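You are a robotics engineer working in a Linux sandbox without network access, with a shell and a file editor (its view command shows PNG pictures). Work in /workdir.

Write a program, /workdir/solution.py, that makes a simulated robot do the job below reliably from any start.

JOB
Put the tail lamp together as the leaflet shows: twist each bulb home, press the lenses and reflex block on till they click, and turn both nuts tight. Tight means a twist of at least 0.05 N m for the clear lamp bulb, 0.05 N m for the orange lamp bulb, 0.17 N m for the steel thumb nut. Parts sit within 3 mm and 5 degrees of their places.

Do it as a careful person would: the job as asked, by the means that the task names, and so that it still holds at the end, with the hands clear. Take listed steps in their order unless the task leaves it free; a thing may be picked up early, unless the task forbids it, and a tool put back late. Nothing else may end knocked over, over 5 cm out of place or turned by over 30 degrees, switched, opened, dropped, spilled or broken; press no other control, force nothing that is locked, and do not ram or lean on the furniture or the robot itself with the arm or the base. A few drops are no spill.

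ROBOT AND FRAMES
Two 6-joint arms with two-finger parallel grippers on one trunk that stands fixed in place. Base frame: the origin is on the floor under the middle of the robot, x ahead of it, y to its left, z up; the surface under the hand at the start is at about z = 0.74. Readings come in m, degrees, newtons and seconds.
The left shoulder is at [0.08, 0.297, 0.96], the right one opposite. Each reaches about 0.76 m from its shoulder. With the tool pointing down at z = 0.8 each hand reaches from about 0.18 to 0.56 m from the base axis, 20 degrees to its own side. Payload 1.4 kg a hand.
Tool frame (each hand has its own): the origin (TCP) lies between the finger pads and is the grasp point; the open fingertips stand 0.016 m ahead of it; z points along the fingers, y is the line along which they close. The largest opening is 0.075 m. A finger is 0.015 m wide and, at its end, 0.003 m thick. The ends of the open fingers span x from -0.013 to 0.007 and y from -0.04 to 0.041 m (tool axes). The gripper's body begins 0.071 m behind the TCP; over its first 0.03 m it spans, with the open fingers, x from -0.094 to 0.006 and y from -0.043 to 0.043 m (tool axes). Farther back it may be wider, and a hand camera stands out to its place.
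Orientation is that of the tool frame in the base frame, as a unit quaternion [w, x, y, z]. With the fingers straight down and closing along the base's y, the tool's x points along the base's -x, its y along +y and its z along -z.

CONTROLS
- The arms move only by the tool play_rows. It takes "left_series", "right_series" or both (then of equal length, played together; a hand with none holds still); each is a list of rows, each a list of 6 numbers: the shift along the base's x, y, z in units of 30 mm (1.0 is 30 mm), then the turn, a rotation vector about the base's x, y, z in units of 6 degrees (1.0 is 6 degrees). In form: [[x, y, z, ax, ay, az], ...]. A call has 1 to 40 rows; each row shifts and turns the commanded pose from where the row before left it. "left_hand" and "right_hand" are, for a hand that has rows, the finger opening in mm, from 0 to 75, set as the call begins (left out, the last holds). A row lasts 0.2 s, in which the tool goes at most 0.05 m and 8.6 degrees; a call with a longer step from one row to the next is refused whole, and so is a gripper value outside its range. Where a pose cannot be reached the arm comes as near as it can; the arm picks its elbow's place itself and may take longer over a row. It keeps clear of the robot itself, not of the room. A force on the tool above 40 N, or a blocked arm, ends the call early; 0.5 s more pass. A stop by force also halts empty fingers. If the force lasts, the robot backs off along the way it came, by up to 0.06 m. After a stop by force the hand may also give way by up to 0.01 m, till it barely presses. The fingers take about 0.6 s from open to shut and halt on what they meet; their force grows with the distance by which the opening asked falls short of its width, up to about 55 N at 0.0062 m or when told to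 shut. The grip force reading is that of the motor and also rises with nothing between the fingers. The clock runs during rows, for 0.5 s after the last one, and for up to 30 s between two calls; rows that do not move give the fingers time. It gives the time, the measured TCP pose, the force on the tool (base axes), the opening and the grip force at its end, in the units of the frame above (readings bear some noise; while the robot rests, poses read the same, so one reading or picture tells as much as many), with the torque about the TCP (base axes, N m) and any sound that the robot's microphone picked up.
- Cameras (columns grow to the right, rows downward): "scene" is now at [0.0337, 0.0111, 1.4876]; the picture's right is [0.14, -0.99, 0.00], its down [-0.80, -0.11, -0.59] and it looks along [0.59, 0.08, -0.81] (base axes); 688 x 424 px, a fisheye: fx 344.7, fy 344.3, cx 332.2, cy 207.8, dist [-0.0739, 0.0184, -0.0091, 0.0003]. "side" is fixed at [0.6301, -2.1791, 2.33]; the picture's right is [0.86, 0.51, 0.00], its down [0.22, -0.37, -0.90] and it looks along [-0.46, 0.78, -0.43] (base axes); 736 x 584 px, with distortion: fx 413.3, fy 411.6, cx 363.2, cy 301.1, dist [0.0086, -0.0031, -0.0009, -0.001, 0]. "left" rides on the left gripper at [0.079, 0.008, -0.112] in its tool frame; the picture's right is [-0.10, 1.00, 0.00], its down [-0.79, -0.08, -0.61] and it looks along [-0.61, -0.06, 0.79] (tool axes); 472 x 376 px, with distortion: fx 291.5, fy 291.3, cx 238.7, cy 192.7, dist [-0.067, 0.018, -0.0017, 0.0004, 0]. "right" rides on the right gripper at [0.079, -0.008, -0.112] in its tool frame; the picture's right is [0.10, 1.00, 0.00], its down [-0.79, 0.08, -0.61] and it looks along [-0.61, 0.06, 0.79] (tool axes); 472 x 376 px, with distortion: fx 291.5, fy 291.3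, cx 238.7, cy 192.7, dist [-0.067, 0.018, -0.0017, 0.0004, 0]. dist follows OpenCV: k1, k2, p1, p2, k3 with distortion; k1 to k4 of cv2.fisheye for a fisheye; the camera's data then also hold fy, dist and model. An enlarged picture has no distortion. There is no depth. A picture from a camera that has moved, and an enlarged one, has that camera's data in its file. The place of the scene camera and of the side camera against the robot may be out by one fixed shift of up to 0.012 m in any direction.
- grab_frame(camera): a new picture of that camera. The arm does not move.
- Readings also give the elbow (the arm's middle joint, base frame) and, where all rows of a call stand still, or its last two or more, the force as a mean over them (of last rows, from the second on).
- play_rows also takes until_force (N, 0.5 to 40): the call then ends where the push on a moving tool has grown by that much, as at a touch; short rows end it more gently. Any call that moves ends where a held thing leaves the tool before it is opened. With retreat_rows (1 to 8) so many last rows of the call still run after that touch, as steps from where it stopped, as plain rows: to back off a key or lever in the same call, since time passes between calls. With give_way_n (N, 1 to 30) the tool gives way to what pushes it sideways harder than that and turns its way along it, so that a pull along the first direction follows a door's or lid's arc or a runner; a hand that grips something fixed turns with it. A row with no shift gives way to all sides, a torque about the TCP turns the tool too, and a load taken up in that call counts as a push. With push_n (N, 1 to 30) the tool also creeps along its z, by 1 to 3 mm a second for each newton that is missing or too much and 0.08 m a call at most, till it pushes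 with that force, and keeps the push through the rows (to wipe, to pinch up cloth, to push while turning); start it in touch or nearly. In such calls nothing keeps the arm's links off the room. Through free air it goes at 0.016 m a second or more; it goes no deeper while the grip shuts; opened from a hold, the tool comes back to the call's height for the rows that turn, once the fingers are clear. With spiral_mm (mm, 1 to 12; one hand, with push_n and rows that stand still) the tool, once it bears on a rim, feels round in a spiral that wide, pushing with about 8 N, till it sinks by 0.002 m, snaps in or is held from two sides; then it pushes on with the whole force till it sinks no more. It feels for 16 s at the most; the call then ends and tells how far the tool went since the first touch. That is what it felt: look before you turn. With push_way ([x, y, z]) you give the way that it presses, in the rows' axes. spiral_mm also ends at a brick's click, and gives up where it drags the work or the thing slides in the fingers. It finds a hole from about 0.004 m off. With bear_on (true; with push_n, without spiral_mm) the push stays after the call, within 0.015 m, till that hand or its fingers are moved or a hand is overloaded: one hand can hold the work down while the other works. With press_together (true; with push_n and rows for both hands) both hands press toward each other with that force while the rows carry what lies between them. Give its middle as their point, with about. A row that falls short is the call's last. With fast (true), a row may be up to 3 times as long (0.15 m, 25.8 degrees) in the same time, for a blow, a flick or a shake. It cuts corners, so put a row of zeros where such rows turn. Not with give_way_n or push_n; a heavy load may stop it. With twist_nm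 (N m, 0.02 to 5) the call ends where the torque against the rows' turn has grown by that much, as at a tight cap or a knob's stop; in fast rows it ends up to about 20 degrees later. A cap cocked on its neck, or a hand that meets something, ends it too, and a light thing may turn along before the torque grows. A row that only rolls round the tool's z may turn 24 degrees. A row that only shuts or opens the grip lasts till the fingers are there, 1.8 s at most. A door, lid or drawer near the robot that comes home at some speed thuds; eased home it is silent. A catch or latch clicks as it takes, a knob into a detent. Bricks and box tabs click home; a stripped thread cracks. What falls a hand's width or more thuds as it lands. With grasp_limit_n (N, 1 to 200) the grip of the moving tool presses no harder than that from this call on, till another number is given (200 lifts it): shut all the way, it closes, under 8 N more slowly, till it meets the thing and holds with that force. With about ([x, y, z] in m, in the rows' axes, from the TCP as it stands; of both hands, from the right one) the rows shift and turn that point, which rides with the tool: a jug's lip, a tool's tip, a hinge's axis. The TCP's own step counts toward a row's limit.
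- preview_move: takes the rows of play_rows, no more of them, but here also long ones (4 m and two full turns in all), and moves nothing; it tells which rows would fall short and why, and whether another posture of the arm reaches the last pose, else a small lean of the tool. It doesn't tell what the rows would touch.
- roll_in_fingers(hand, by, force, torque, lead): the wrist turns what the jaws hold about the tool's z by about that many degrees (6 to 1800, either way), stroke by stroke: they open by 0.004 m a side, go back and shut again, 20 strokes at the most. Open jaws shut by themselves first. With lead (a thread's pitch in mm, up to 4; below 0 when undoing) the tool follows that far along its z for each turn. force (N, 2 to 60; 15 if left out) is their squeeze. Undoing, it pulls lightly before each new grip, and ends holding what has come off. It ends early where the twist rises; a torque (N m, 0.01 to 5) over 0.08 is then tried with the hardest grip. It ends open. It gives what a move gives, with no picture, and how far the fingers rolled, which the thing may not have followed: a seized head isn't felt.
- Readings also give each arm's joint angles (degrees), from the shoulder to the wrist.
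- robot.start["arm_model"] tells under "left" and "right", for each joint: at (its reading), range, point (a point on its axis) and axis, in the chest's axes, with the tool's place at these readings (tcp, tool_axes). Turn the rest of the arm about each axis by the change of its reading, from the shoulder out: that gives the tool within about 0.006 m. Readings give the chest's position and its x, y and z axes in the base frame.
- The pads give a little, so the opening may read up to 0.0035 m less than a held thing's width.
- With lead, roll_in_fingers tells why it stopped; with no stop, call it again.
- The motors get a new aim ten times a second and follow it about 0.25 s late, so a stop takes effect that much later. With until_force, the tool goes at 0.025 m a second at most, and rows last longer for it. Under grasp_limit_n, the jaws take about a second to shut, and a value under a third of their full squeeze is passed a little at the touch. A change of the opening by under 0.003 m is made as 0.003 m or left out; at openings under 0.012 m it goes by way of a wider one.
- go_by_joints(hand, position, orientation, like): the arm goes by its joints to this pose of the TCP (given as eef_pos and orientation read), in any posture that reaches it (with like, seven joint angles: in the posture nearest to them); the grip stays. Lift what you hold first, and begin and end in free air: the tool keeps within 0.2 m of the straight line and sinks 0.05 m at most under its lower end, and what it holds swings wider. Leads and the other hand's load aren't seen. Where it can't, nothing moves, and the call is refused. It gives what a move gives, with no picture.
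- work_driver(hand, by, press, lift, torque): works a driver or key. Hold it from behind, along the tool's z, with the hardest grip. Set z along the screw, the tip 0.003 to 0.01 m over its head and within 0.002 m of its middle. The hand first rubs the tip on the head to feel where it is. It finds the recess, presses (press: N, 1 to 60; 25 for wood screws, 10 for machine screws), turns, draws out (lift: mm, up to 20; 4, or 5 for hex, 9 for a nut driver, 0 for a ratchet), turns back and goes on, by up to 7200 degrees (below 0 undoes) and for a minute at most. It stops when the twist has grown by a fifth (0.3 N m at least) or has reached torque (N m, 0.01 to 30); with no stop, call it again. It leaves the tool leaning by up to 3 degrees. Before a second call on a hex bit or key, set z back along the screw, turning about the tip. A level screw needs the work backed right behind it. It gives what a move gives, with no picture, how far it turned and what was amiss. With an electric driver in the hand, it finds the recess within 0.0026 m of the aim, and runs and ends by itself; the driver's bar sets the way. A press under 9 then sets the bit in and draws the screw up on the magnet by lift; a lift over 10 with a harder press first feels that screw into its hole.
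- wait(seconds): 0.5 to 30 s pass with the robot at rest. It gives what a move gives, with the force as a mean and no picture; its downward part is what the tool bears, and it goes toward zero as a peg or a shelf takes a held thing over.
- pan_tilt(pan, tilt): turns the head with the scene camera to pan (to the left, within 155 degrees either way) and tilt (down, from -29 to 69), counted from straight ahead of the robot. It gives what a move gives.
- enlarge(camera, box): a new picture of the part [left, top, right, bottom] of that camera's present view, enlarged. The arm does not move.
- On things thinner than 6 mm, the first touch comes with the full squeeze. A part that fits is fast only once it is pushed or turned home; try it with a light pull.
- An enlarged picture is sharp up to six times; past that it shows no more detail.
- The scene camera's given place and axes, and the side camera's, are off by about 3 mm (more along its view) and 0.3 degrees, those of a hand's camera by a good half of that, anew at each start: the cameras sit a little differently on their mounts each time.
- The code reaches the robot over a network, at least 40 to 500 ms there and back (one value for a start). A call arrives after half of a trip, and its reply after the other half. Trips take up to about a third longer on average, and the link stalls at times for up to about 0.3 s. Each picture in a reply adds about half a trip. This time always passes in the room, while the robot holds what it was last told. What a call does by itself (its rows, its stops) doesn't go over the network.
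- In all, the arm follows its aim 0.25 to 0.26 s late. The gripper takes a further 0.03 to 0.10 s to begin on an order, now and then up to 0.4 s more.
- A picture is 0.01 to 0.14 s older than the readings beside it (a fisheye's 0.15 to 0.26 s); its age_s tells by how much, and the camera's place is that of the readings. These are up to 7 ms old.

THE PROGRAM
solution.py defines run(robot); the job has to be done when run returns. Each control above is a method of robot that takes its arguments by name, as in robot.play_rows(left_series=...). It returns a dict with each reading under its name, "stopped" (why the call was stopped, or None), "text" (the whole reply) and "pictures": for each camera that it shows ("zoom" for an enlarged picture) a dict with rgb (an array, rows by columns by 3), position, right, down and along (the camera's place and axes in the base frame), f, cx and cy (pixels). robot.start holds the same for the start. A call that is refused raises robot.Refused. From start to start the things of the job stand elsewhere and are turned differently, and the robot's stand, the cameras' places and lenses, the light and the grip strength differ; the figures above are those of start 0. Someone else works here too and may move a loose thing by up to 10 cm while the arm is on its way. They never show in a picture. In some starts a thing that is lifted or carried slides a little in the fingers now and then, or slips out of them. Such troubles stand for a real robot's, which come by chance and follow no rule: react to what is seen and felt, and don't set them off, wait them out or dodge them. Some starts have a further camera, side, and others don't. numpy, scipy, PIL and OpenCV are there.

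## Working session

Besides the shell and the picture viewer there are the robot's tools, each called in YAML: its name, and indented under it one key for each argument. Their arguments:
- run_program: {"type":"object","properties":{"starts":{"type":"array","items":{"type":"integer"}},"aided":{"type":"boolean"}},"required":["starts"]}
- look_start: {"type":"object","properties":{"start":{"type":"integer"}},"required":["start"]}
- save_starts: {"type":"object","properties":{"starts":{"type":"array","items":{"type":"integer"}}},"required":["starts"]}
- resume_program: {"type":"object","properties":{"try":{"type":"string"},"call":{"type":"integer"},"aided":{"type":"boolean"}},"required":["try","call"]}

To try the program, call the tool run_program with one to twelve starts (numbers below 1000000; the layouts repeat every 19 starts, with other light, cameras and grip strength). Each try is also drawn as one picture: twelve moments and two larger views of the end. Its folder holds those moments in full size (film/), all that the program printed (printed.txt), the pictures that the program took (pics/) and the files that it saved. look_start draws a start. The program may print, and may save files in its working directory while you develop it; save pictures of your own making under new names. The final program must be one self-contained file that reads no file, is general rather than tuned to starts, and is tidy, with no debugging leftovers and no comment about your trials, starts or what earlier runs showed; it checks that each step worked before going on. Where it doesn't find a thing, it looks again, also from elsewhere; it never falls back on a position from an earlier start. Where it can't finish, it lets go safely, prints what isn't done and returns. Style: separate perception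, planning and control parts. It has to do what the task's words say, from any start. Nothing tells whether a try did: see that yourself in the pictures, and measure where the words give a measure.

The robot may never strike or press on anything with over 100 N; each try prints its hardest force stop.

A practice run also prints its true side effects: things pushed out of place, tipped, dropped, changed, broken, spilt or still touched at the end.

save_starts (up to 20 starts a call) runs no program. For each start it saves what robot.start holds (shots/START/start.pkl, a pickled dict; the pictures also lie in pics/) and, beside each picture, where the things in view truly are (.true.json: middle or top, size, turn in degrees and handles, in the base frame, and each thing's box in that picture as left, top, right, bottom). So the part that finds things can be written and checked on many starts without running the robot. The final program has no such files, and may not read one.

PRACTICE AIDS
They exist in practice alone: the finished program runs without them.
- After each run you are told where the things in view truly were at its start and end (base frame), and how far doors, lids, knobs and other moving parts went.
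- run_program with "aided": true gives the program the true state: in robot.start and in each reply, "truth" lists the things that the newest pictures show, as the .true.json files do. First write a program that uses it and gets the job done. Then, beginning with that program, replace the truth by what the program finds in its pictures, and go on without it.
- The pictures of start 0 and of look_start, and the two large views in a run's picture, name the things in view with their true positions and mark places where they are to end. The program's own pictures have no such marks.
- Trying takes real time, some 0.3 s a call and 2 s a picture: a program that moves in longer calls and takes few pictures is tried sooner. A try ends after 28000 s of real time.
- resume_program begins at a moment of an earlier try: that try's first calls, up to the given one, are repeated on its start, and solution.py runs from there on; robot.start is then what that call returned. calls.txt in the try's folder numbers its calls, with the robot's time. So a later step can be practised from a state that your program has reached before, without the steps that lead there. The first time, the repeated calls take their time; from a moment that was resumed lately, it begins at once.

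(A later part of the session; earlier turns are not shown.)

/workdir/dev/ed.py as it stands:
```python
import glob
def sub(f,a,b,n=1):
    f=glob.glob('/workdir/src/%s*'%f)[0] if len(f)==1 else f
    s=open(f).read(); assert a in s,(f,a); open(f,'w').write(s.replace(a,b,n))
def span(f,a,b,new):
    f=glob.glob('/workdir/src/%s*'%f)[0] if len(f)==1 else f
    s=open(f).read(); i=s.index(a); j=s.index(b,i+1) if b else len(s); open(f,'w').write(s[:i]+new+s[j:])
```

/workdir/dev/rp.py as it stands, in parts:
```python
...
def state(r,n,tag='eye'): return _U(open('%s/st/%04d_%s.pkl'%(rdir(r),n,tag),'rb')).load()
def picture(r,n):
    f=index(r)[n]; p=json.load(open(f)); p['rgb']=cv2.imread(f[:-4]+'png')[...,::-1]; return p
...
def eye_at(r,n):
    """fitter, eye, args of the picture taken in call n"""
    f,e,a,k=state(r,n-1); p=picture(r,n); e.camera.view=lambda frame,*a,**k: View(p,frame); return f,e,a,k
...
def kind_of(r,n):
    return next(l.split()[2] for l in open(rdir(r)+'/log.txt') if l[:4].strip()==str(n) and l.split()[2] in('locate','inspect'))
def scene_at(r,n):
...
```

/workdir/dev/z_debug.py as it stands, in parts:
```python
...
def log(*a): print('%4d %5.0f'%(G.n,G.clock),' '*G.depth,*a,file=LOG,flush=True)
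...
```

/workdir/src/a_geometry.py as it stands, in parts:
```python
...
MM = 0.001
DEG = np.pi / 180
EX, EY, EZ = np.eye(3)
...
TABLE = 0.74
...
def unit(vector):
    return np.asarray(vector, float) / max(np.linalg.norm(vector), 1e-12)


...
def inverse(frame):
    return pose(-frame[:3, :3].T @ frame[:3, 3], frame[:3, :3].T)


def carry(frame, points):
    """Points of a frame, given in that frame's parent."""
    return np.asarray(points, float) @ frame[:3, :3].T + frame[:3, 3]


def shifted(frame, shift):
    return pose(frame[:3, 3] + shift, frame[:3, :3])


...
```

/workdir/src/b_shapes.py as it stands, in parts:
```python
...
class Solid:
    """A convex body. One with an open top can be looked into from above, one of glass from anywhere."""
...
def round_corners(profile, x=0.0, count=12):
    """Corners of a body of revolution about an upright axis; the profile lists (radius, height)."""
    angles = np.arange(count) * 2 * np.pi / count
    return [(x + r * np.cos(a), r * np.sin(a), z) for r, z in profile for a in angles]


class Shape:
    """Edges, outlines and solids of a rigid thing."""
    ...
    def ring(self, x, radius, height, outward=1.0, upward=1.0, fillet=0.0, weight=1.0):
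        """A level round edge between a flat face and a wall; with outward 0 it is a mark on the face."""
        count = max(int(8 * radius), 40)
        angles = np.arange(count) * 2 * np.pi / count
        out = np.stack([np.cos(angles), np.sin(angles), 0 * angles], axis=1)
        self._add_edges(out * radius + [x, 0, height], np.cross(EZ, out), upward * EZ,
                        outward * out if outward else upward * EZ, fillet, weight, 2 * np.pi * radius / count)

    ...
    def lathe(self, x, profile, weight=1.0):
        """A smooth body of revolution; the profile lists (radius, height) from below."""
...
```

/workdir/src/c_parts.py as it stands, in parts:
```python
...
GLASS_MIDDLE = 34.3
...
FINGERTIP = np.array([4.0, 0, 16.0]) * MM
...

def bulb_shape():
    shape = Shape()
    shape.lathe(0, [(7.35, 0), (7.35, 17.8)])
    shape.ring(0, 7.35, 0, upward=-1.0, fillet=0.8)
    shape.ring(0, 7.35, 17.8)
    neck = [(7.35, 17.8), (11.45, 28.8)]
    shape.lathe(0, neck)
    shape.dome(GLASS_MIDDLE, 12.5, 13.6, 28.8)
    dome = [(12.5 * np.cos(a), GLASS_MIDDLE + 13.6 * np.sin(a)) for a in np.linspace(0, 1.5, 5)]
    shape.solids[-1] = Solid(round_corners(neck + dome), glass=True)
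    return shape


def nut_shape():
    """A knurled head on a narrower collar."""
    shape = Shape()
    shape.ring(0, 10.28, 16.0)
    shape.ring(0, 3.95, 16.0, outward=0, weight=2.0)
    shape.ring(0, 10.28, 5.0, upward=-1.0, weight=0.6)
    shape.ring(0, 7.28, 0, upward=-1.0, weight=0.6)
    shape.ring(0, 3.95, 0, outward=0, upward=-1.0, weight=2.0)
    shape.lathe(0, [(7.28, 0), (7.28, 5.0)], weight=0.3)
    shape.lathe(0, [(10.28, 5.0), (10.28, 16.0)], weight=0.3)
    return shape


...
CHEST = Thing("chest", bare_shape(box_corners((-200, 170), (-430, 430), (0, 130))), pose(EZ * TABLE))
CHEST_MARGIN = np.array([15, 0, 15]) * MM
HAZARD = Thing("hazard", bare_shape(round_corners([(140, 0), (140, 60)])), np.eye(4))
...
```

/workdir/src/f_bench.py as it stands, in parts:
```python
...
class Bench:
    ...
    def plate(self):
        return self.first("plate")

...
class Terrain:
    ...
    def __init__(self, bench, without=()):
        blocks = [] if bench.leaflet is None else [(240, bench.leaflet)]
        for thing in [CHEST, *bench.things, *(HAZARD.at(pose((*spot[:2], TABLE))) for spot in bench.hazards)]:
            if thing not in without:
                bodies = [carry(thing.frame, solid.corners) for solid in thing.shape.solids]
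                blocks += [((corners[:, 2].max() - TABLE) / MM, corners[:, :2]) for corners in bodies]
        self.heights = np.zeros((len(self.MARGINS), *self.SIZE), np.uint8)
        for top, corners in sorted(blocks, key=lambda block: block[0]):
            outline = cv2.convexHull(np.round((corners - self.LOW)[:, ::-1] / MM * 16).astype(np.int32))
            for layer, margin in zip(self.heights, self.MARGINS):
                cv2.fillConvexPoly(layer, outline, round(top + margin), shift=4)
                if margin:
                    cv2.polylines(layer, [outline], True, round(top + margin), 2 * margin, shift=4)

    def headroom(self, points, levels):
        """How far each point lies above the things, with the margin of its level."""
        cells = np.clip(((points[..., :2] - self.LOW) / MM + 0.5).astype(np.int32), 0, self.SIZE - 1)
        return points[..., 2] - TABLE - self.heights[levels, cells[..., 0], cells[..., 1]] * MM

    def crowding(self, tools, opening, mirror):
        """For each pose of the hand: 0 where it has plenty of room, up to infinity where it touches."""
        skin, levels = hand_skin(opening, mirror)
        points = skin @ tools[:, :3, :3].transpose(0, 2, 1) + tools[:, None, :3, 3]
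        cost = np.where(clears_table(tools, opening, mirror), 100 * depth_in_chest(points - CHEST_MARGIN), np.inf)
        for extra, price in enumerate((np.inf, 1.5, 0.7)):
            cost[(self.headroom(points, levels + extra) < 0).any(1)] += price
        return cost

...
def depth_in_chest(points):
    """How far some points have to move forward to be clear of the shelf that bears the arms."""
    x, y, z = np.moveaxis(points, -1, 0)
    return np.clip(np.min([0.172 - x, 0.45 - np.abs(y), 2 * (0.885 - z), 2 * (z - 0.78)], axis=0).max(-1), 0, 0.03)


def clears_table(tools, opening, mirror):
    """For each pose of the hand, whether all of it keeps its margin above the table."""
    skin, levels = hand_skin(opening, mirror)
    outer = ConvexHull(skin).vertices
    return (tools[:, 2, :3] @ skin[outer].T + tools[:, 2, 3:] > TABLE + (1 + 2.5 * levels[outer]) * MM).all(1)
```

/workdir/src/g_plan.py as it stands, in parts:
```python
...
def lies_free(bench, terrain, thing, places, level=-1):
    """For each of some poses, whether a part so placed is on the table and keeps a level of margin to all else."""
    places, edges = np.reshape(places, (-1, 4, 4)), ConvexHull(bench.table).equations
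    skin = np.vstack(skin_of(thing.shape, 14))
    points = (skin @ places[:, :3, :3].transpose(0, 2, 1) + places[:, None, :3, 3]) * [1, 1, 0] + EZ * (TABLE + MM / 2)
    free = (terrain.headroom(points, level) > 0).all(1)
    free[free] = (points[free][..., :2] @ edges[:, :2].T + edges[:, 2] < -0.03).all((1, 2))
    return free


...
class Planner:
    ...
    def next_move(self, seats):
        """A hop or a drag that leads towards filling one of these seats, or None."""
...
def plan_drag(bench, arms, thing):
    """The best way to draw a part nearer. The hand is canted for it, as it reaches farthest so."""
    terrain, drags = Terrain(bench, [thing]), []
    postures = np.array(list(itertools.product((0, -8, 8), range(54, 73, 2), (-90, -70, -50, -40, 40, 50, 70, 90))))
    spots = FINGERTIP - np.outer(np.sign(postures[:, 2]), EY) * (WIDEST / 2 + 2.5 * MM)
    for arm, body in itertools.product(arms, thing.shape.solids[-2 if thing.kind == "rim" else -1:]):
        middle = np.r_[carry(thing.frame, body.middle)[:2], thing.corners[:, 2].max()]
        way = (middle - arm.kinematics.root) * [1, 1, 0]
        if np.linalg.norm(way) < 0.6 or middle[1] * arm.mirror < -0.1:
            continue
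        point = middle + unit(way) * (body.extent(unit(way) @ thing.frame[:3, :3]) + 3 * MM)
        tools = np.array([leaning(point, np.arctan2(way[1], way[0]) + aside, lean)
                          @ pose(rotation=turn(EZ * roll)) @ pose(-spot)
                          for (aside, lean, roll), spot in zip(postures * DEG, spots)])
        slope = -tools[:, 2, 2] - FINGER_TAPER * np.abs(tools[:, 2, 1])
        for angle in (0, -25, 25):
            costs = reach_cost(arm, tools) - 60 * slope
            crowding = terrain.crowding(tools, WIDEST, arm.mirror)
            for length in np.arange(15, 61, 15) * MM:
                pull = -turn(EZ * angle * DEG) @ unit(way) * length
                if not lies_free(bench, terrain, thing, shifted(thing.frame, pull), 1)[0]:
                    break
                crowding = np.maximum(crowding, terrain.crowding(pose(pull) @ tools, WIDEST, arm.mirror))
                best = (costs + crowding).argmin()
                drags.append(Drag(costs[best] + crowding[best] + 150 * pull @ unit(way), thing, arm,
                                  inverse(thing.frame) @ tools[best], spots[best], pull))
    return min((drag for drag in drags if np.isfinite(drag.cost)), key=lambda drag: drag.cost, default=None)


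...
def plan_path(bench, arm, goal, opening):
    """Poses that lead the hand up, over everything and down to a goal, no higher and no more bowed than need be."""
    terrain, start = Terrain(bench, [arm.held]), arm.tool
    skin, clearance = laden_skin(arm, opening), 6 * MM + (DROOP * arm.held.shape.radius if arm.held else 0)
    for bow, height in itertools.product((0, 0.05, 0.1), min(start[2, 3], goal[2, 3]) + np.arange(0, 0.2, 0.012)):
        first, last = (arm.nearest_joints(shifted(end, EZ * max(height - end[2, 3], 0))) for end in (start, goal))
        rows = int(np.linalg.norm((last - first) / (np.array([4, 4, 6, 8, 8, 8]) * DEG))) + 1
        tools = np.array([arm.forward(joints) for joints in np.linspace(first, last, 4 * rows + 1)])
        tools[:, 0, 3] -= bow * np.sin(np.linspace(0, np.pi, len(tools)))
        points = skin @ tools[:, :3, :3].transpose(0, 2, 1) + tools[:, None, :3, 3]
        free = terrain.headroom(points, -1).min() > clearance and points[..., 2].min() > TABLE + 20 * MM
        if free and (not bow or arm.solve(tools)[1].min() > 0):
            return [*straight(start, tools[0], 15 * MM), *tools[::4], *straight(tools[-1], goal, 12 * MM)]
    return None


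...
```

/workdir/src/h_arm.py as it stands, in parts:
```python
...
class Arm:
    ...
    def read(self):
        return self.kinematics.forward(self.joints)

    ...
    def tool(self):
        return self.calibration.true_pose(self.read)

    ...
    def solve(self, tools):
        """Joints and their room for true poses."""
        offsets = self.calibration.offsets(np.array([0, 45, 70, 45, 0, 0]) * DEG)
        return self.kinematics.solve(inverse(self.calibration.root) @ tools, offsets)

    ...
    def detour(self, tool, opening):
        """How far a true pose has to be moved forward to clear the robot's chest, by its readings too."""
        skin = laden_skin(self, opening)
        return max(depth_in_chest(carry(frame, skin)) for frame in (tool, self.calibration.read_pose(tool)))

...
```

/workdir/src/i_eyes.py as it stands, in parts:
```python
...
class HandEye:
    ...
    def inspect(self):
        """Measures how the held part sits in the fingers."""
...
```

View /workdir/view/a.png

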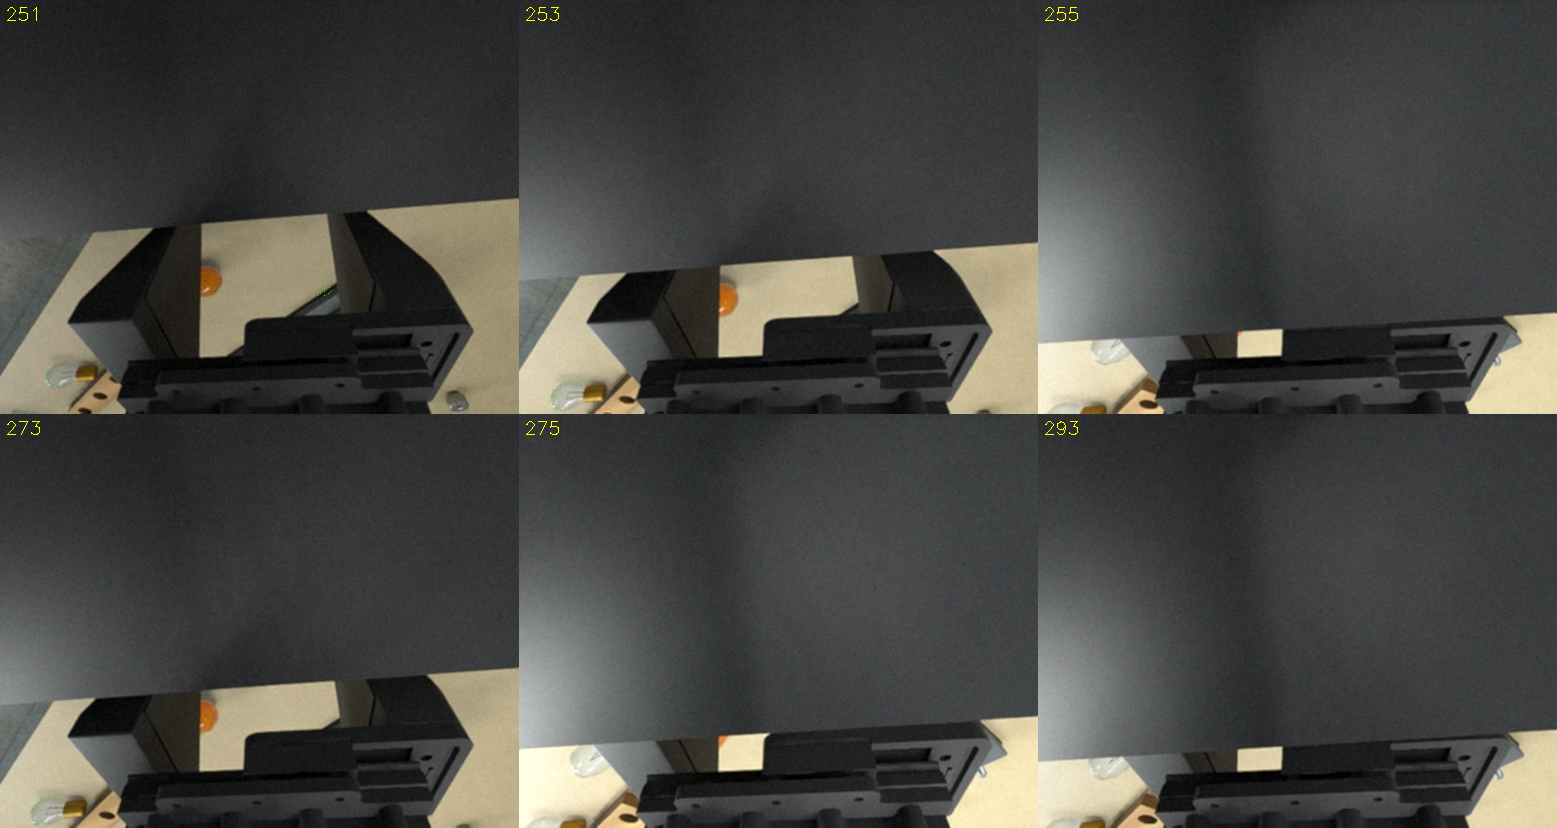

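```bash
cd /workdir && python - <<'E'
exec(open('dev/rp.py').read())
r='046:181'; rows=[]
for n in (251,253,255,269,273,275,293):
    f,e,a,k=eye_at(r,n); p=picture(r,n); fr=e.arm.tool@e.mount
    g=p['rgb'].astype(float).mean(2); H,W=g.shape
    u=int(W*0.96); col=g[:,u]; v=np.argmax(np.diff(col)[:int(H*.8)])+.5
    d=fr[:3,:3]@[(u-p['cx'])/p['f'],(v-p['cy'])/p['f'],1]; o=fr[:3,3]
    nrm=unit([d[2],-d[0]]); rows.append((*nrm,nrm@o[[0,2]])); print(n,o*1e3,d)
rows=np.array(rows); print(np.linalg.lstsq(rows[:,:2],rows[:,2],rcond=None)[0]*1e3, e.arm.calibration.state[10:13]*1e3)
E
W=170 dev/lg 046:165 336 378
```

```text
251 [108.2 163.6 932.9] [ 0.6  0.7 -0.9]
253 [110.3 163.1 911.7] [ 0.7  0.7 -0.8]
255 [121.6 164.5 884.2] [ 0.9  0.7 -0.7]
269 [107.2 165.2 933.2] [ 0.6  0.7 -0.9]
273 [109.4 163.7 910.1] [ 0.7  0.7 -0.8]
275 [126.6 162.  883.8] [ 0.9  0.7 -0.7]
293 [124.5 163.3 883.4] [ 0.9  0.7 -0.7]
[156.1 859.6] [ 7.9  2.4 -1.1]
338 !! stopped in row 11 (right hand): the torque grew by the amount asked; t []
340 stroke (True, 77) lag 2.6 op 23.8 [0.13, -0.06, 0.5]
342 CHECK_SEATED right STOP bulb
343 locate r bulb x1 sup 0.90/0.84 n72 [-0. -0.4 -0.2] [0. 0.2 0.2] slide [-0.2 0.1 0.3 0.] T[-111.8 -0.6 42.] tilt 0 est[-112.1 -0. 42.3] 
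346 take_stock calls 2 missing [] head [34.6 -0. 1479.2] real 555 cpu 64
346 DRAG left
348 locate l bulb x1 sup 0.91/0.90 n95 [-0.7 -0. 1.9] [-0.1 0.1 0.2] slide [0. 0. 0. -2.3] 
350 locate l bulb x1 sup 0.87/0.96 n92 [0.1 -1.2 -0.4] [0.2 0. -0.1] slide [0.1 0.4 0. -1.1] 
352 locate l bulb x1 sup 0.94/0.97 n89 [-0.2 0.4 -0.3] [0.1 0.1 -0.] slide [0.1 -0.2 0. -0.2] 
352 close_in -> [-0.5 0.9 4.6] [0. 0.2 -0.]
353 push [-0. -0. -4.] [-2.3 1.5 -5.7] [3.1, -1.3, 4.9]
353 FORGET clear bulb [697.5 69.8 751.4]
354 push [-1.9 0.7 -4.] [-16.7 4.6 -23.4] [3.5, -1.1, 0.5]
355 push [-0. -0. -0.] [0.8 0.5 0.8] [-3.5, 2.3, 1.8]
365 take_stock calls 8 missing [] head [34.6 -0. 1479.2] real 609 cpu 77
376 look_anew calls 11 missing [] head [37.1 38. 1490.6] real 642 cpu 89
376 MISHAP no part for the BACK bulb is in sight and in reach
378 take_stock calls 2 missing [] head [37.1 38. 1490.6] real 646 cpu 89
```

```bash
cd /workdir && W=120 dev/lg 046:181 0 240 PICK; cat src/e_survey.py
```

```text
39 PICK left grey reflector [345.6 163.1 751.3] lean 0 > 0 [320. 380.] cost 3.0 q [-26.1 35.2 111.5 33.4 -0. 2.8]
66 PICK left grey reflector [289.9 253.7 751.3] lean 0 > 0 [320. 460.] cost 3.0 q [-13.4 22. 133.9 24.1 -0.1 6.8]
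95 PICK right grey plate [574.9 -18.3 758.5] lean 35 > 35 [419.3 137.3] cost 4.3 q [27.1 58.4 68.7 17.9 1.2 -1.5]
123 PICK left grey reflector [320.9 456.7 751.3] lean 0 > 0 STOP reflector cost 4.6 q [31.1 32.7 115.3 32.1 -0.1 0.5]
161 PICK left grey reflector [321.1 378. 751.3] lean 0 > 0 TURN reflector cost 4.6 q [17.2 27.2 124.9 28.1 0.1 -2.6]
199 PICK left grey reflector [345.3 -39.4 751.3] lean 5 > 5 BACK reflector cost 4.7 q [-50.5 54. 75.1 46.2 0.1 -2.7]
# =============================================================================
# Perception: finding things on the table
# =============================================================================

# Kind and colour of all there is to find, the plainest first.
INVENTORY = ([("plate", "grey"), ("rim", "grey"), ("lens", "red"), ("lens", "red"), ("lens", "orange"),
              ("block", "red"), ("lens", "clear")] + [("reflector", "grey")] * 4
             + [("rack", "wood"), ("bulb", "orange")] + [("bulb", "clear")] * 3 + [("nut", "grey")] * 2)

# How each kind can lie, the usual way first: its tilt about its y axis, and the headings to try, in degrees.
LIES = {"plate": [(0, range(0, 360, 3))], "rim": [(0, range(0, 360, 3))], "rack": [(0, range(0, 180, 4))],
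        "lens": [(0, range(0, 90, 6))], "block": [(0, range(0, 180, 8))],
        "reflector": [(0, [0])], "bulb": [(BULB_TILT, range(0, 360, 12))],
        "nut": [(0, [0]), (90, range(0, 360, 20)), (180, [0])]}

SURE = 0.52      # the score from which on a thing counts as seen


def turns_of(tilt, headings):
    return [turn(EZ * angle * DEG) @ turn(EY * tilt * DEG) for angle in headings]


def settled(thing):
    """The pose in which a part comes to rest on the table if it is let go of as it is."""
    rotation, slant = thing.frame[:3, :3], angle_between(thing.frame[:3, 2], EZ)
    fall = min((tilt * DEG - slant for tilt, _ in LIES[thing.kind]), key=abs)
    return resting(thing.shape, turn(unit(np.cross(EZ, rotation[:, 2])) * fall) @ rotation, thing.middle)


def ramp(values, low, high):
    return np.clip((values - low) / (high - low), 0, 1)


def disc(radius):
    return cv2.getStructuringElement(cv2.MORPH_ELLIPSE, (2 * int(radius) + 1,) * 2)


class Chart(View):
    """Pictures from one eye, joined into a view straight down on which a pixel is a millimetre of table."""

    DIRECTIONS = 8

    def __init__(self, views, low, high):
        eye, axes = views[0].eye, np.array([-EY, -EX, -EZ]).T
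        size = tuple(np.round(np.subtract(high, low) / MM).astype(int)[::-1])
        focal, centre = (eye[2] - TABLE) / MM, ((high - eye[:2]) / MM)[::-1]
        total = np.zeros((*size[::-1], 4), np.float32)
        for view in views:
            to_chart, to_view = (np.array([[f, 0, c[0]], [0, f, c[1]], [0, 0, 1]])
                                 for f, c in ((focal, centre), (view.focal, view.centre)))
            weight = np.outer(*(ramp(np.minimum(np.arange(n), np.arange(n)[::-1]), 0, 40) for n in view.size[::-1]))
            weight = weight * (view.focal / focal) ** 4
            total += cv2.warpPerspective(np.dstack([view.rgb * weight[..., None], weight]).astype(np.float32),
                                         to_chart @ axes.T @ view.frame[:3, :3] @ np.linalg.inv(to_view), size)
        super().__init__({"rgb": total[..., :3] / (total[..., 3:] + 1e-12), "f": focal, "cx": centre[0],
                          "cy": centre[1]}, pose(eye, axes))
        self.tints = self._tints()

    def _tints(self):
        """How well each pixel has each colour, judged against the table's own."""
        logs = np.log(cv2.GaussianBlur(self.rgb, (0, 0), 1.2) + 6)
        red, blue, light = logs[..., 0] - logs[..., 1], logs[..., 2] - logs[..., 1], logs[..., 1]
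        tan = ((red - blue > 0.12) & (red > -0.06) & (red < 0.25) & (light > np.log(80)))[::5, ::5]
        red, blue, light = (layer - (np.median(layer[::5, ::5][tan]) if tan.any() else 0)
                            for layer in (red, blue, light))
        grey = ramp(blue - red, 0.05, 0.14) * (red < 0.03) * (light > -2.6)
        return {"table": (np.abs(red) < 0.05) & (np.abs(blue) < 0.07) & (light > -0.9), "grey": grey,
                "clear": grey * ramp(light, -0.8, -0.5), "pale": grey * (light > -0.25),
                "red": ramp(red, 0.2, 0.4) * (blue > -0.22 * red),
                "orange": ramp(red, 0.2, 0.33) * (blue < -0.22 * red),
                "brass": ramp(-blue, 0.15, 0.4) * ramp(red + 0.3 * blue, 0.1, 0.0) * ramp(red, 0.4, 0.3),
                "wood": ramp(red - blue, 0.08, 0.18) * ramp(red - blue, 0.9, 0.6) * (blue < -0.03)}

    def on_table(self, pixels, height=0.0):
        """The places at some height over the table that these pixels show."""
        scale = (self.eye[2] - TABLE - height) / self.focal
        return self.eye[:2] + (self.centre - pixels)[..., ::-1] * scale

    def silhouette(self, things):
        mask = np.zeros(self.size[::-1], np.uint8)
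        for thing in things:
            for solid in thing.shape.solids:
                pixels = self.project(carry(thing.frame, solid.corners))[0]
                cv2.fillConvexPoly(mask, cv2.convexHull(pixels.clip(-9999, 9999).round().astype(np.int32)), 1)
        return mask

    def region(self, outline):
        """Mask of an outline on the table."""
        pixels = self.project(np.column_stack([outline, np.full(len(outline), TABLE)]))[0]
        return cv2.fillPoly(np.zeros(self.size[::-1], np.uint8), [pixels.round().astype(np.int32)], 1)

    def _largest_outline(self, mask):
        outlines = cv2.findContours(mask, cv2.RETR_EXTERNAL, cv2.CHAIN_APPROX_SIMPLE)[0]
        return self.on_table(cv2.convexHull(max(outlines, key=cv2.contourArea))[:, 0]) if outlines else None

    def table_outline(self):
        return self._largest_outline(cv2.morphologyEx(self.tints["table"].astype(np.uint8), cv2.MORPH_OPEN, disc(4)))

    def leaflet_outline(self, table):
        """The part of the table that the leaflet covers: a pale patch wider than any part."""
        pale = self.region(table) & (self.tints["pale"] > 0.5)
        pale = cv2.morphologyEx(cv2.morphologyEx(pale, cv2.MORPH_CLOSE, disc(3)), cv2.MORPH_OPEN, disc(4))
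        covered = self.region(table) & ~cv2.morphologyEx(self.tints["table"].astype(np.uint8), cv2.MORPH_OPEN, disc(3))
        core = cv2.distanceTransform(covered, cv2.DIST_L2, 3) > 55
        near = cv2.distanceTransform((~(core & (pale > 0))).astype(np.uint8), cv2.DIST_L2, 3) < 85
        return self._largest_outline(pale & near)

    def edges(self):
        """For each direction of the normal, how sure an edge is at or next to each pixel."""
        mixed = self.smooth @ OPPONENTS.T
        level = cv2.blur(mixed[..., 0], (15, 15)) + 30
        across, down = (cv2.Sobel(mixed, cv2.CV_32F, *order, scale=1 / 8) for order in ((1, 0), (0, 1)))
        xx, xy, yy = (np.einsum("ijk,ijk->ij", a, b) for a, b in ((across, across), (across, down), (down, down)))
        strength = np.hypot(xx - yy, 2 * xy) + 1e-9
        sure = strength / (strength + (1.5 * PLAIN_EDGE * level) ** 2)
        angles = np.arange(self.DIRECTIONS, dtype=np.float32) * 2 * np.pi / self.DIRECTIONS
        layers = (sure * ramp(((xx - yy) * np.cos(a) + 2 * xy * np.sin(a)) / strength, 0.4, 0.85) for a in angles)
        return [cv2.GaussianBlur(cv2.dilate(layer, disc(1)), (0, 0), 1.0) for layer in layers]


class Finder:
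    """Looks for things in a chart, on the table and outside of what the known things cover."""

    BORDER = 300

    def __init__(self, chart, table, leaflet, known):
        self.chart, self.known = chart, list(known)
        self.area = chart.region(table) > (0 if leaflet is None else cv2.dilate(chart.region(leaflet), disc(3)))

    def edges(self):
        return [np.pad(layer, self.BORDER) for layer in self.chart.edges]

    def find(self, kind, colour, hints=(), least=SURE):
        """The likeliest such thing, or None if it is less sure than the least; hints are further poses to try."""
        thing = Thing(kind, SHAPES[kind], np.eye(4), colour=colour)
        free = self.area & (cv2.dilate(self.chart.silhouette(self.known), disc(2)) == 0)
        tints = {name: np.pad(self.chart.tints[name] * free, self.BORDER) for name in {colour, "brass"}}
        for lie in LIES[kind]:
            guesses = [self._match(thing.at(frame), tints, reach)
                       for frame, reach in self._proposals(thing, turns_of(*lie), self.chart.tints[colour] * free)]
            frames = [frame for _, frame in sorted(guesses, key=lambda guess: -guess[0])[:5]]
            scores = {other: self.confirm([other]) for other in map(thing.at, [*frames, *hints])}
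            if max(scores.values(), default=0) > least:
                return max(scores, key=scores.get)
        return None

    def _proposals(self, thing, turns, tint):
        """Poses near the blobs of the right colour and size, and how many pixels to search around each."""
        small = cv2.resize(tint.astype(np.float32), None, fx=0.25, fy=0.25, interpolation=cv2.INTER_AREA)
        length, width = np.ptp(thing.shape.corners, axis=0)[:2] / MM / 4
        height = carry(resting(thing.shape, turns[0]), thing.shape.middle)[2] - TABLE
        if length > 3 * width:
            peaks = [(*self._peaks(small, self._stencil(thing.shape, rotation), 1)[0], rotation) for rotation in turns]
            peaks = sorted(peaks, key=lambda peak: -peak[0])[:10]
        else:
            stencil = np.pad(disc(np.sqrt(length * width) / 2), 4)
            peaks = [(*peak, rotation) for peak in self._peaks(small, stencil, 5) for rotation in turns]
        return [(resting(thing.shape, rotation, self.chart.on_table(pixel * 4 + 1.5, height)), int(14 + height / MM))
                for score, pixel, rotation in peaks if score > 0.12]

    @staticmethod
    def _stencil(shape, rotation):
        half = int(shape.radius / MM / 4) + 4
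        stencil = np.zeros((2 * half + 1,) * 2, np.uint8)
        for solid in shape.solids:
            pixels = half - ((solid.corners - shape.middle) @ rotation.T)[:, 1::-1] / MM / 4
            cv2.fillConvexPoly(stencil, cv2.convexHull(pixels.round().astype(np.int32)), 1)
        return stencil

    @staticmethod
    def _peaks(tint, stencil, count):
        """Where a colour best fills a stencil and leaves its surroundings free."""
        around = cv2.dilate(stencil, disc(4)) - cv2.dilate(stencil, disc(1))
        scores = cv2.filter2D(tint, -1, stencil / stencil.sum() - 0.8 * around / around.sum(),
                              borderType=cv2.BORDER_CONSTANT)
        peaks = []
        for _ in range(count):
            _, score, _, pixel = cv2.minMaxLoc(scores)
            peaks.append((score, np.array(pixel)))
            cv2.circle(scores, pixel, len(stencil) // 2 - 1, -1, -1)
        return peaks

    @staticmethod
    def _colour_spots(thing):
        """Points within a thing, by the colour that they should have."""
        spots = {}
        for index, solid in enumerate(thing.shape.solids):
            corners = solid.corners[::len(solid.corners) // 12 + 1]
            points = np.vstack([solid.middle + share * (corners - solid.middle) for share in (0.4, 0.8)])
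            name = "brass" if (thing.kind, index) == ("bulb", 0) else thing.colour
            spots[name] = np.vstack([*spots.get(name, []), carry(thing.frame, points)])
        return spots

    def _gather(self, layers, pixels, weights, reach):
        """The weighted mean of these layers at these pixels, for each common shift within reach."""
        total = np.zeros((2 * reach + 1,) * 2, np.float32)
        corners = (np.round(pixels).astype(int) + self.BORDER - reach).clip(0, self.chart.size + self.BORDER)
        for layer, (u, v), weight in zip(layers, corners.tolist(), weights):
            total += layer[v:v + 2 * reach + 1, u:u + 2 * reach + 1] * weight
        return total / max(sum(weights), 1)

    def _match(self, thing, tints, reach):
        """The best score of a thing shifted within reach, and its pose there."""
        outline = Outline(self.chart, [thing], spacing=max(thing.shape.radius / MM / 12, 4))
        ways = np.round(np.arctan2(*outline.normals.T[::-1]) / np.pi * Chart.DIRECTIONS).astype(int)
        score = self._gather([self.edges[way % Chart.DIRECTIONS] for way in ways],
                             self.chart.project(outline.points)[0], outline.weights.tolist(), reach)
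        spots = self._colour_spots(thing)
        for name, points in spots.items():
            score += 0.4 / len(spots) * self._gather(itertools.repeat(tints[name]), self.chart.project(points)[0],
                                                     [1] * len(points), reach)
        _, best, _, step = cv2.minMaxLoc(score)
        place = self.chart.on_table(self.chart.project(thing.middle)[0] + step - reach, thing.middle[2] - TABLE)
        return best, shifted(thing.frame, np.r_[place - thing.middle[:2], 0])

    def confirm(self, group):
        """Fits a group of things closely, and tells how sure it is that they are there."""
        first = group[0]
        ray = np.r_[unit(first.middle - self.chart.eye), 0, 0, 0]
        nearer = Leeway(group, first.middle, np.outer(ray, ray) * (10 * MM) ** 2)
        doubt = max(first.doubt, 2 * MM)
        slide = sliding(group, doubt, 2 * doubt / first.shape.radius)
        screens = [thing for thing in [CHEST, *self.known] if thing not in group]
        fit = align(self.chart, group, screens, [slide, nearer])
        if fit.support() > SURE:
            slide.apply()
        return fit.support() * (min(self.colour_share(first) / 0.45, 1) if len(group) == 1 else 1)

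    def colour_share(self, thing):
        """How much of a thing has the right colour and is neither behind nor over another known thing."""
        others = [other for other in self.known if other is not thing and (other.kind, thing.kind) != ("rack", "bulb")]
        shares = []
        for name, points in self._colour_spots(thing).items():
            u, v = np.clip(np.round(self.chart.project(points)[0]).astype(int), 0, self.chart.size - 1).T
            free, below = self.area[v, u], points * [1, 1, 0] + EZ * (TABLE + 2 * MM)
            for other in others:
                free &= ~(other.hides(self.chart.eye, points, 0) | other.hides(thing.middle + EZ, below, 0))
            in_view = max(np.mean(~CHEST.hides(self.chart.eye, points, 0)), 0.4)
            shares.append(np.mean(self.chart.tints[name][v, u] * free) / in_view)
        return min(shares)
```

```bash
cd /workdir && cp -r src old/src_046 && python - <<'E'
exec(open('dev/ed.py').read())
sub('f','for thing in [CHEST, *bench.things, *(HAZARD','for thing in [*bench.things, *(HAZARD')
sub('f','''        cost = np.where(clears_table(tools, opening, mirror), 100 * depth_in_chest(points - CHEST_MARGIN), np.inf)
''','''        free = clears_table(tools, opening, mirror) & (depth_in_chest(points) < 3 * MM)
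        cost = np.where(free, 200 * depth_in_chest(points - CHEST_MARGIN), np.inf)
''')
sub('f','''    return np.clip(np.min([0.172 - x, 0.45''','''    return np.clip(np.min([CHEST_FRONT - x, 0.45''')
sub('c','''CHEST_MARGIN = np.array([15, 0, 15]) * MM''','''CHEST_FRONT, CHEST_MARGIN = 0.172, np.array([15, 0, 15]) * MM''')
sub('g','''    free = (terrain.headroom(points, level) > 0).all(1)
''','''    free = ((terrain.headroom(points, level) > 0) & (points[..., 0] > CHEST_FRONT)).all(1)
''')
sub('g','''        free = terrain.headroom(points, -1).min() > clearance and points[..., 2].min() > TABLE + 20 * MM
''','''        free = (terrain.headroom(points, -1).min() > clearance and points[..., 2].min() > TABLE + 20 * MM
                and not depth_in_chest(points - CHEST_MARGIN).any())
''')
E
cat > /tmp/t1.py <<'E'
exec(open('/workdir/dev/rp.py').read())
import time
for dx in (-14,-7,0,7,14):
    f=state('046:181',238,'state'); b=f.bench
    for t in b.things: t.frame=shifted(t.frame,EX*dx*MM)
    th=[t for t in b.parts if t.kind=='reflector'][0]
    t0=time.time(); h=f.planner.next_move([s for s in b.steps[0] if not s.thing])
    if h is None: print(dx,None); continue
    T=h.thing.frame@h.take
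    print(dx,h.thing.kind,h.thing.middle*1e3,'%.1f'%h.cost,h.arm.side,'z',T[:3,2]*100,'cam',carry(T,[.079,0,-.112])*1e3,h.seat and h.seat.name,h.arm.solve(T)[0]/DEG,'op',h.opening,'detour %.1f'%(h.arm.detour(T,h.opening)*1e3),'%.1fs'%(time.time()-t0))
E
ls runs/046_start181/st/*state* | sed -n 8,12p; python /tmp/t1.py
```

```text
runs/046_start181/st/0150_state.pkl
runs/046_start181/st/0188_state.pkl
runs/046_start181/st/0237_state.pkl
runs/046_start181/st/0255_state.pkl
runs/046_start181/st/0257_state.pklTraceback (most recent call last):
  File "/tmp/t1.py", line 4, in <module>
    f=state('046:181',238,'state'); b=f.bench
  File "<string>", line 8, in state
FileNotFoundError: [Errno 2] No such file or directory: '/workdir/runs/046_start181/st/0238_state.pkl'
```

```bash
cd /workdir && sed -i 's/,238,/,237,/' /tmp/t1.py && python /tmp/t1.py
```

```text
-14 bulb [272.   86.6 751.4] 3.0 left z [   0.    0. -100.] cam [254.2 175.1 872.2] None [-49.5  30.8 120.5  28.9  -0.1  29.1] op 0.04 detour 0.0 11.1s
-7 reflector [172.4 154.2 751.3] 9.5 left z [-56.5  -9.9 -81.9] cam [175.1 154.7 901.4] TAIL reflector [-27.6  39.4 126.8  43.  -20.5 -32.2] op 0.0645 detour 0.0 0.6s
0 reflector [179.4 154.2 751.3] 7.9 left z [-56.5  -9.9 -81.9] cam [182.1 154.7 901.4] TAIL reflector [-26.9  40.2 125.1  44.3 -20.2 -31.6] op 0.0645 detour 0.0 0.5s
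7 reflector [186.4 154.2 751.3] 7.2 left z [-56.5  -9.9 -81.9] cam [189.1 154.7 901.4] TAIL reflector [-26.3  40.9 123.3  45.5 -19.8 -31. ] op 0.0645 detour 0.0 0.5s
14 reflector [193.4 154.2 751.3] 6.4 left z [-47.  -17.  -86.6] cam [184.2 150.9 901.1] TAIL reflector [-23.4  35.  129.9  38.1 -20.1 -39.3] op 0.0645 detour 0.0 0.5s
```

```bash
cd /workdir && python - <<'E'
exec(open('dev/ed.py').read())
sub('g','''            for length in np.arange(15, 61, 15) * MM:
''','''            for length in np.array([8] if rolls else [15, 30, 45, 60]) * MM:
''')
sub('g','''    spots = FINGERTIP - np.outer(np.sign''','''    rolls = thing.frame[2, 2] < 0.5     # and would so get out from under the finger in a long pull
    spots = FINGERTIP - np.outer(np.sign''')
sub('g','rolls = thing.frame[2, 2] < 0.5 ','rolls = abs(thing.frame[2, 2]) < 0.5 ')
E
W=150 dev/lg 046:174 253 410 'PICK|inspect|close_in|MISHAP' ; W=150 dev/lg 046:174 275 300 'push'
```

```text
253 PICK left orange bulb [441.4 184.5 751.4] lean -35 > 45 TURN bulb cost 7.2 q [-36.6 58.8 83.7 51.3 32.1 66.7]
261 close_in -> [-0.8 -0. 23.2] [0.3 0.1 0.1]
263 close_in -> [-0.5 -0.1 1.5] [-0. 0.1 0.6]
266 inspect bulb x1 sup 0.88 [0.2 0.1 -0.5] [-0.4 1.1 0.4] op 23.8 T[-236.9 -124.2 36.] tilt 80 est[-235.5 -125.8 37.1] 
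269 inspect bulb x6 sup 0.74 [-0.3 -0.3 0.4] [0.1 -0.6 -0.] op 23.8 T[-52.9 -3.9 77.] tilt 0 est[-51.1 -1. 75.7] 
271 close_in -> [0.3 -0.5 53.6] [-0.3 -0.5 -0.4]
275 close_in -> [-0.2 0.2 2.5] [-0.2 -0.3 -0.5]
278 inspect bulb x6 sup 0.74 [0.4 -0.1 -0.3] [-0.1 -0.8 0.1] op 23.8 T[-49. -0.9 55.] tilt 1 est[-47.5 1. 54.4] 
286 inspect bulb x1 sup 0.78 [-0.6 -0.1 0.5] [0.4 -3.3 -0.4] op 23.8 T[-49. -1.9 56.] tilt 1 est[-46.8 1.2 55.] 
296 close_in -> [1.4 -0.2 2.8] [-0.2 0.1 -0.]
299 inspect bulb x1 sup 0.80 [0.6 -0. -0.3] [-0.2 2.4 0.2] op 23.8 T[-49. -0.9 56.] tilt 4 est[-47.3 1.1 55.] 
307 inspect bulb x1 sup 0.77 [-0.8 -0.1 0.4] [0.4 -3.1 -0.4] op 23.8 T[-50.9 -3.9 57.] tilt 2 est[-48.5 -1.1 55.8] 
317 close_in -> [-0.1 0.2 1.7] [0.2 0.3 -0.1]
320 inspect bulb x1 sup 0.77 [1.1 -0. -0.8] [-0.3 3.2 0.3] op 23.8 T[-50. -2.9 57.] tilt 6 est[-48.7 -0.9 55.4] 
328 inspect bulb x1 sup 0.80 [-1. -0. 0.7] [0.5 -3.3 -0.5] op 23.8 T[-50.9 -3.9 57.] tilt 2 est[-49. -0.9 55.8] 
334 close_in -> [-0.8 0.2 3.8] [0.1 0.1 -0.1]
337 inspect bulb x1 sup 0.81 [1. 0. -0.8] [-0.3 3.5 0.3] op 23.8 T[-50. -2.9 57.] tilt 6 est[-48.8 -1.1 55.5] 
343 inspect bulb x6 sup 0.76 [-0.8 0. 0.6] [0.2 -0.7 -0.2] op 23.8 T[-50.9 -4.9 57.] tilt 3 est[-49.4 -2. 55.8] 
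351 close_in -> [-0.3 0.4 1.5] [0. 0.4 -0.6]
354 inspect bulb x1 sup 0.82 [0.7 -0. -0.5] [-0.1 1.2 0.1] op 23.8 T[-49. -0.9 56.] tilt 2 est[-47.8 1.1 55.1] 
362 inspect bulb x6 sup 0.76 [-1.2 -0.1 1.] [0.4 -3.2 -0.4] op 23.8 T[-49.9 -4.9 57.] tilt 2 est[-47.2 -1.2 55.8] 
364 MISHAP the bulb does not go into its seat
376 PICK left orange bulb [433.6 100. 751.4] lean -35 > 45 TURN bulb cost 7.3 q [-8. 54.1 93.3 36.8 -35. -84.2]
380 close_in -> [-1.1 -0.8 27.5] [0.4 0.3 0.4]
384 close_in -> [0.6 -0.4 -0.4] [0.2 0.1 0.2]
387 inspect bulb x1 sup 0.88 [0.8 0.1 0.5] [-0.3 0.4 0.3] op 23.4 T[-150.8 -129.7 34.] tilt 81 est[-148.7 -130.7 34.6] 
390 inspect bulb x6 sup 0.74 [-0. -0. 0.] [-0.4 0.4 0.4] op 23.4 T[-48. -1.8 79.] tilt 0 est[-47.3 -0.4 77.8] 
390 close_in -> [-0.1 -0.7 53.9] [0.4 0.1 -0.4]
398 close_in -> [0.3 -1.7 2.5] [-0. -0. 0.2]
401 inspect bulb x6 sup 0.72 [0.2 -0.2 0.] [0.1 -1.6 -0.1] op 23.4 T[-49. -0.9 54.] tilt 1 est[-47.5 1.8 53.6] 
405 inspect bulb x6 sup 0.74 [0.1 0. -0.1] [0. 0. 0.] op 23.4 T[-49. 0.1 53.] tilt 1 est[-47.4 1.9 51.9] 
279 push [0.3 0.3 -2.1] [0.5 3.2 -1.7] [-4.0, 0.7, 2.0]
280 push [-0.4 0.4 -2.2] [0.4 0.5 -2.1] [-0.1, 0.2, 2.1]
281 push [-0.5 -0.5 -2.4] [0.9 -1.9 -0.9] [7.0, -3.0, -0.2]
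282 push [0.6 -0.6 -2.5] [1. 0.6 -0.4] [7.8, -4.5, -0.9]
283 push [0.7 0.7 -2.7] [0.5 5.6 -2.5] [-7.3, 3.0, 2.5]
284 push [-0. -0. -2.] [0.7 0.3 -0.5] [1.7, -1.5, -0.8]
300 push [0.3 0.3 -2.1] [-0.1 2.7 -1.] [2.1, -1.3, 3.7]
```

```bash
cd /workdir && cat > dev/bias.py <<'E'
exec(open('/workdir/dev/rp.py').read())
import sys,collections
R=collections.defaultdict(list)
for d in sorted(sum((glob.glob('/workdir/runs/%s_*'%a) for a in sys.argv[1:]),[])):
    r=os.path.basename(d).replace('_start',':'); last=None
    for l in open(d+'/log.txt'):
        w=l.split()
        if len(w)<3: continue
        if w[2]=='locate': last=int(w[0])
        if w[2]=='CHECK_SEATED' and last:
            try: f,e,a,k=state(r,last-1)
            except Exception: continue
            A=e.arm
            if not A.held: continue
            P=f.bench.plate.frame; foot=A.tool@A.grip; loc=carry(inverse(P),foot[:3,3])
            seat=min((s for s in f.bench.seats if s.kind==A.held.kind),key=lambda s:abs(s.x-loc[0]))
            m=P[:3,:3]@(loc-[seat.x,0,0]); y=A.tool[:3,1]; x=unit(np.cross(y,EZ)); lean=np.arctan2(-A.tool[2,0],-A.tool[2,2])/DEG
            R[A.held.kind,A.held.colour if A.held.kind=='bulb' else '',int(np.digitize(lean,[-15,15,32])),A.side[0]].append([m@x*1e3,m@y*1e3,loc[2]*1e3,lean])
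for k in sorted(R):
    a=np.array(R[k]); print(k,len(a),'mean',a.mean(0),'sd',a.std(0)[:3],'max',np.abs(a[:,:2]).max(0))
E
python dev/bias.py 044 045 046
```

```text
('block', '', 1, 'r') 1 mean [-0.3  0.7 14.9 -1.5] sd [0. 0. 0.] max [0.3 0.7]
('block', '', 2, 'l') 1 mean [ 1.1  0.2 12.2 15.5] sd [0. 0. 0.] max [1.1 0.2]
('block', '', 2, 'r') 1 mean [ 0.3  0.8 12.7 30. ] sd [0. 0. 0.] max [0.3 0.8]
('block', '', 3, 'r') 15 mean [-0.2  0.2 13.2 34.1] sd [0.8 0.6 0.8] max [1.7 1. ]
('bulb', 'clear', 0, 'l') 20 mean [  0.3   0.   19.9 -41. ] sd [0.8 0.4 1.2] max [2.4 0.8]
('bulb', 'clear', 0, 'r') 21 mean [  0.1   0.1  19.6 -41.2] sd [0.9 0.8 0.9] max [2.4 2.3]
('bulb', 'clear', 2, 'r') 1 mean [-0.7  0.1 20.4 21.4] sd [0. 0. 0.] max [0.7 0.1]
('bulb', 'clear', 3, 'l') 8 mean [ 1.3 -0.  19.5 45.4] sd [0.6 0.5 0.4] max [2.3 1.1]
('bulb', 'clear', 3, 'r') 6 mean [ 1.1 -0.5 19.4 47.1] sd [0.4 0.4 0.4] max [1.4 1.3]
('bulb', 'orange', 0, 'l') 8 mean [  0.1  -0.2  19.  -42.4] sd [0.6 0.8 0.9] max [1.3 1.5]
('bulb', 'orange', 0, 'r') 7 mean [  0.7   0.7  19.5 -42.1] sd [0.9 0.6 1.4] max [2.3 1.4]
('bulb', 'orange', 3, 'l') 2 mean [ 1.9 -0.3 19.7 44.7] sd [0.6 0.7 0.4] max [2.5 1. ]
('bulb', 'orange', 3, 'r') 2 mean [ 1.1  0.2 20.  45.6] sd [0.6 0.4 1.1] max [1.7 0.6]
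('lens', '', 0, 'l') 3 mean [ -0.1   0.5  13.2 -19.4] sd [0.1 0.2 0.6] max [0.3 0.8]
('lens', '', 1, 'l') 4 mean [ 0.7  0.4 13.8 -9.7] sd [0.5 0.4 0.2] max [1.4 0.8]
('lens', '', 1, 'r') 10 mean [ 0.2  0.  13.3  3.6] sd [0.6 0.9 0.7] max [1.1 1.7]
('lens', '', 2, 'l') 5 mean [ 0.2 -0.2 13.4 19.3] sd [0.8 0.4 0.5] max [1.5 1. ]
('lens', '', 2, 'r') 25 mean [ 0.2  0.1 13.  24.6] sd [0.7 0.6 0.7] max [2.1 1.4]
('lens', '', 3, 'l') 5 mean [ 0.7  0.  13.5 38.6] sd [1.1 0.6 0.3] max [2.6 0.8]
('lens', '', 3, 'r') 20 mean [-0.3 -0.6 13.  40.2] sd [1.1 0.7 0.7] max [2.  1.7]
('nut', '', 1, 'l') 9 mean [ 0.   1.  30.6 -6.6] sd [0.6 0.9 1.4] max [1.1 2.6]
('nut', '', 1, 'r') 4 mean [ 0.3  0.2 29.5 11. ] sd [0.4 0.4 1. ] max [0.6 0.7]
('nut', '', 2, 'r') 6 mean [ 0.7  0.3 30.5 21.6] sd [0.9 1.1 1.8] max [2.  2.3]
('nut', '', 3, 'l') 17 mean [-0.  -0.3 29.5 39.3] sd [1.9 1.3 0.7] max [6.7 4.6]
('reflector', '', 1, 'l') 12 mean [-0.7  0.1 18.2  7.1] sd [0.6 0.3 0.6] max [1.8 0.6]
('reflector', '', 1, 'r') 3 mean [-0.8 -0.  18.8  2.6] sd [0.4 0.2 0.1] max [1.3 0.3]
('reflector', '', 2, 'l') 28 mean [-0.5  0.2 18.  25. ] sd [0.5 0.5 0.4] max [1.6 1. ]
('reflector', '', 2, 'r') 13 mean [-0.7 -0.2 18.4 22.7] sd [0.5 0.5 0.5] max [1.3 1. ]
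('reflector', '', 3, 'l') 21 mean [-0.4  0.1 17.9 38. ] sd [0.4 0.5 0.6] max [1.1 1. ]
('reflector', '', 3, 'r') 2 mean [-0.7 -0.5 17.7 34.9] sd [0.3 0.5 0.2] max [1. 1.]
('rim', '', 1, 'r') 1 mean [-0.6 -0.1 35.  10.2] sd [0. 0. 0.] max [0.6 0.1]
('rim', '', 2, 'r') 4 mean [-0.3 -1.2 36.8 21.9] sd [0.8 0.6 0.9] max [1.7 2.1]
('rim', '', 3, 'r') 13 mean [ 0.1 -0.4 37.1 38.9] sd [1.  1.  1.6] max [2.  2.1]
```

```bash
cd /workdir && cat > /tmp/t2.py <<'E'
exec(open('/workdir/dev/rp.py').read())
import sys,collections
R=collections.defaultdict(list)
for d in sorted(glob.glob('/workdir/runs/04[56]_*')):
    r=os.path.basename(d).replace('_start',':'); last=None
    for l in open(d+'/log.txt'):
        w=l.split()
        if len(w)<3: continue
        if w[2]=='inspect': last=int(w[0]) if w[3]=='bulb' else None
        if w[2]=='CHECK_SEATED' and last:
            f,e,a,k=eye_at(r,last); last=None; A=e.arm; g=A.tool@A.grip
            lean=np.arctan2(-A.tool[2,0],-A.tool[2,2])/DEG
            if lean<0 and len(R[0,A.held.colour])>6: continue
            for i in range(3): e.inspect()
            m=(A.tool@A.grip-g)[:3,3]; y=A.tool[:3,1]; x=unit(np.cross(y,EZ))
            R[int(lean>0),A.held.colour].append([m@x*1e3,m@y*1e3,m[2]*1e3])
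for k in sorted(R): a=np.array(R[k]); print(k,len(a),a.mean(0).round(2).tolist(),a.std(0))
E
python /tmp/t2.py; python - <<'E'
exec(open('/workdir/dev/ed.py').read())
span('c','def bulb_shape','def nut_shape','''def bulb_shape():
    shape = Shape()
    shape.lathe(0, [(7.3, 0), (7.3, 17.8)])
    shape.ring(0, 7.3, 0, upward=-1.0, fillet=0.8)
    shape.ring(0, 7.3, 17.8)
    neck = [(7.3, 17.8), (11.35, 28.8)]
    shape.lathe(0, neck)
    shape.dome(GLASS_MIDDLE, 12.4, 13.3, 28.8)
    dome = [(12.5 * np.cos(a), GLASS_MIDDLE + 13.6 * np.sin(a)) for a in np.linspace(0, 1.5, 5)]
    shape.solids[-1] = Solid(round_corners(neck + dome), glass=True)
    return shape


''')
E
python /tmp/t2.py
```

```text
(0, 'clear') 7 [-0.04, 0.05, 0.07] [0.1 0.1 0.3]
(0, 'orange') 7 [0.09, 0.03, 0.19] [0.2 0.1 0.2]
(1, 'clear') 14 [0.24, 0.0, -0.08] [0.6 0.1 0.2]
(1, 'orange') 4 [0.08, -0.02, -0.06] [0.5 0.  0.1]
(0, 'clear') 7 [0.06, 0.04, 1.21] [0.1 0.1 0.3]
(0, 'orange') 7 [0.23, 0.04, 1.34] [0.2 0.2 0.2]
(1, 'clear') 14 [-0.92, 0.0, 0.29] [0.5 0.1 0.2]
(1, 'orange') 4 [-1.05, -0.01, 0.28] [0.5 0.1 0.1]
```

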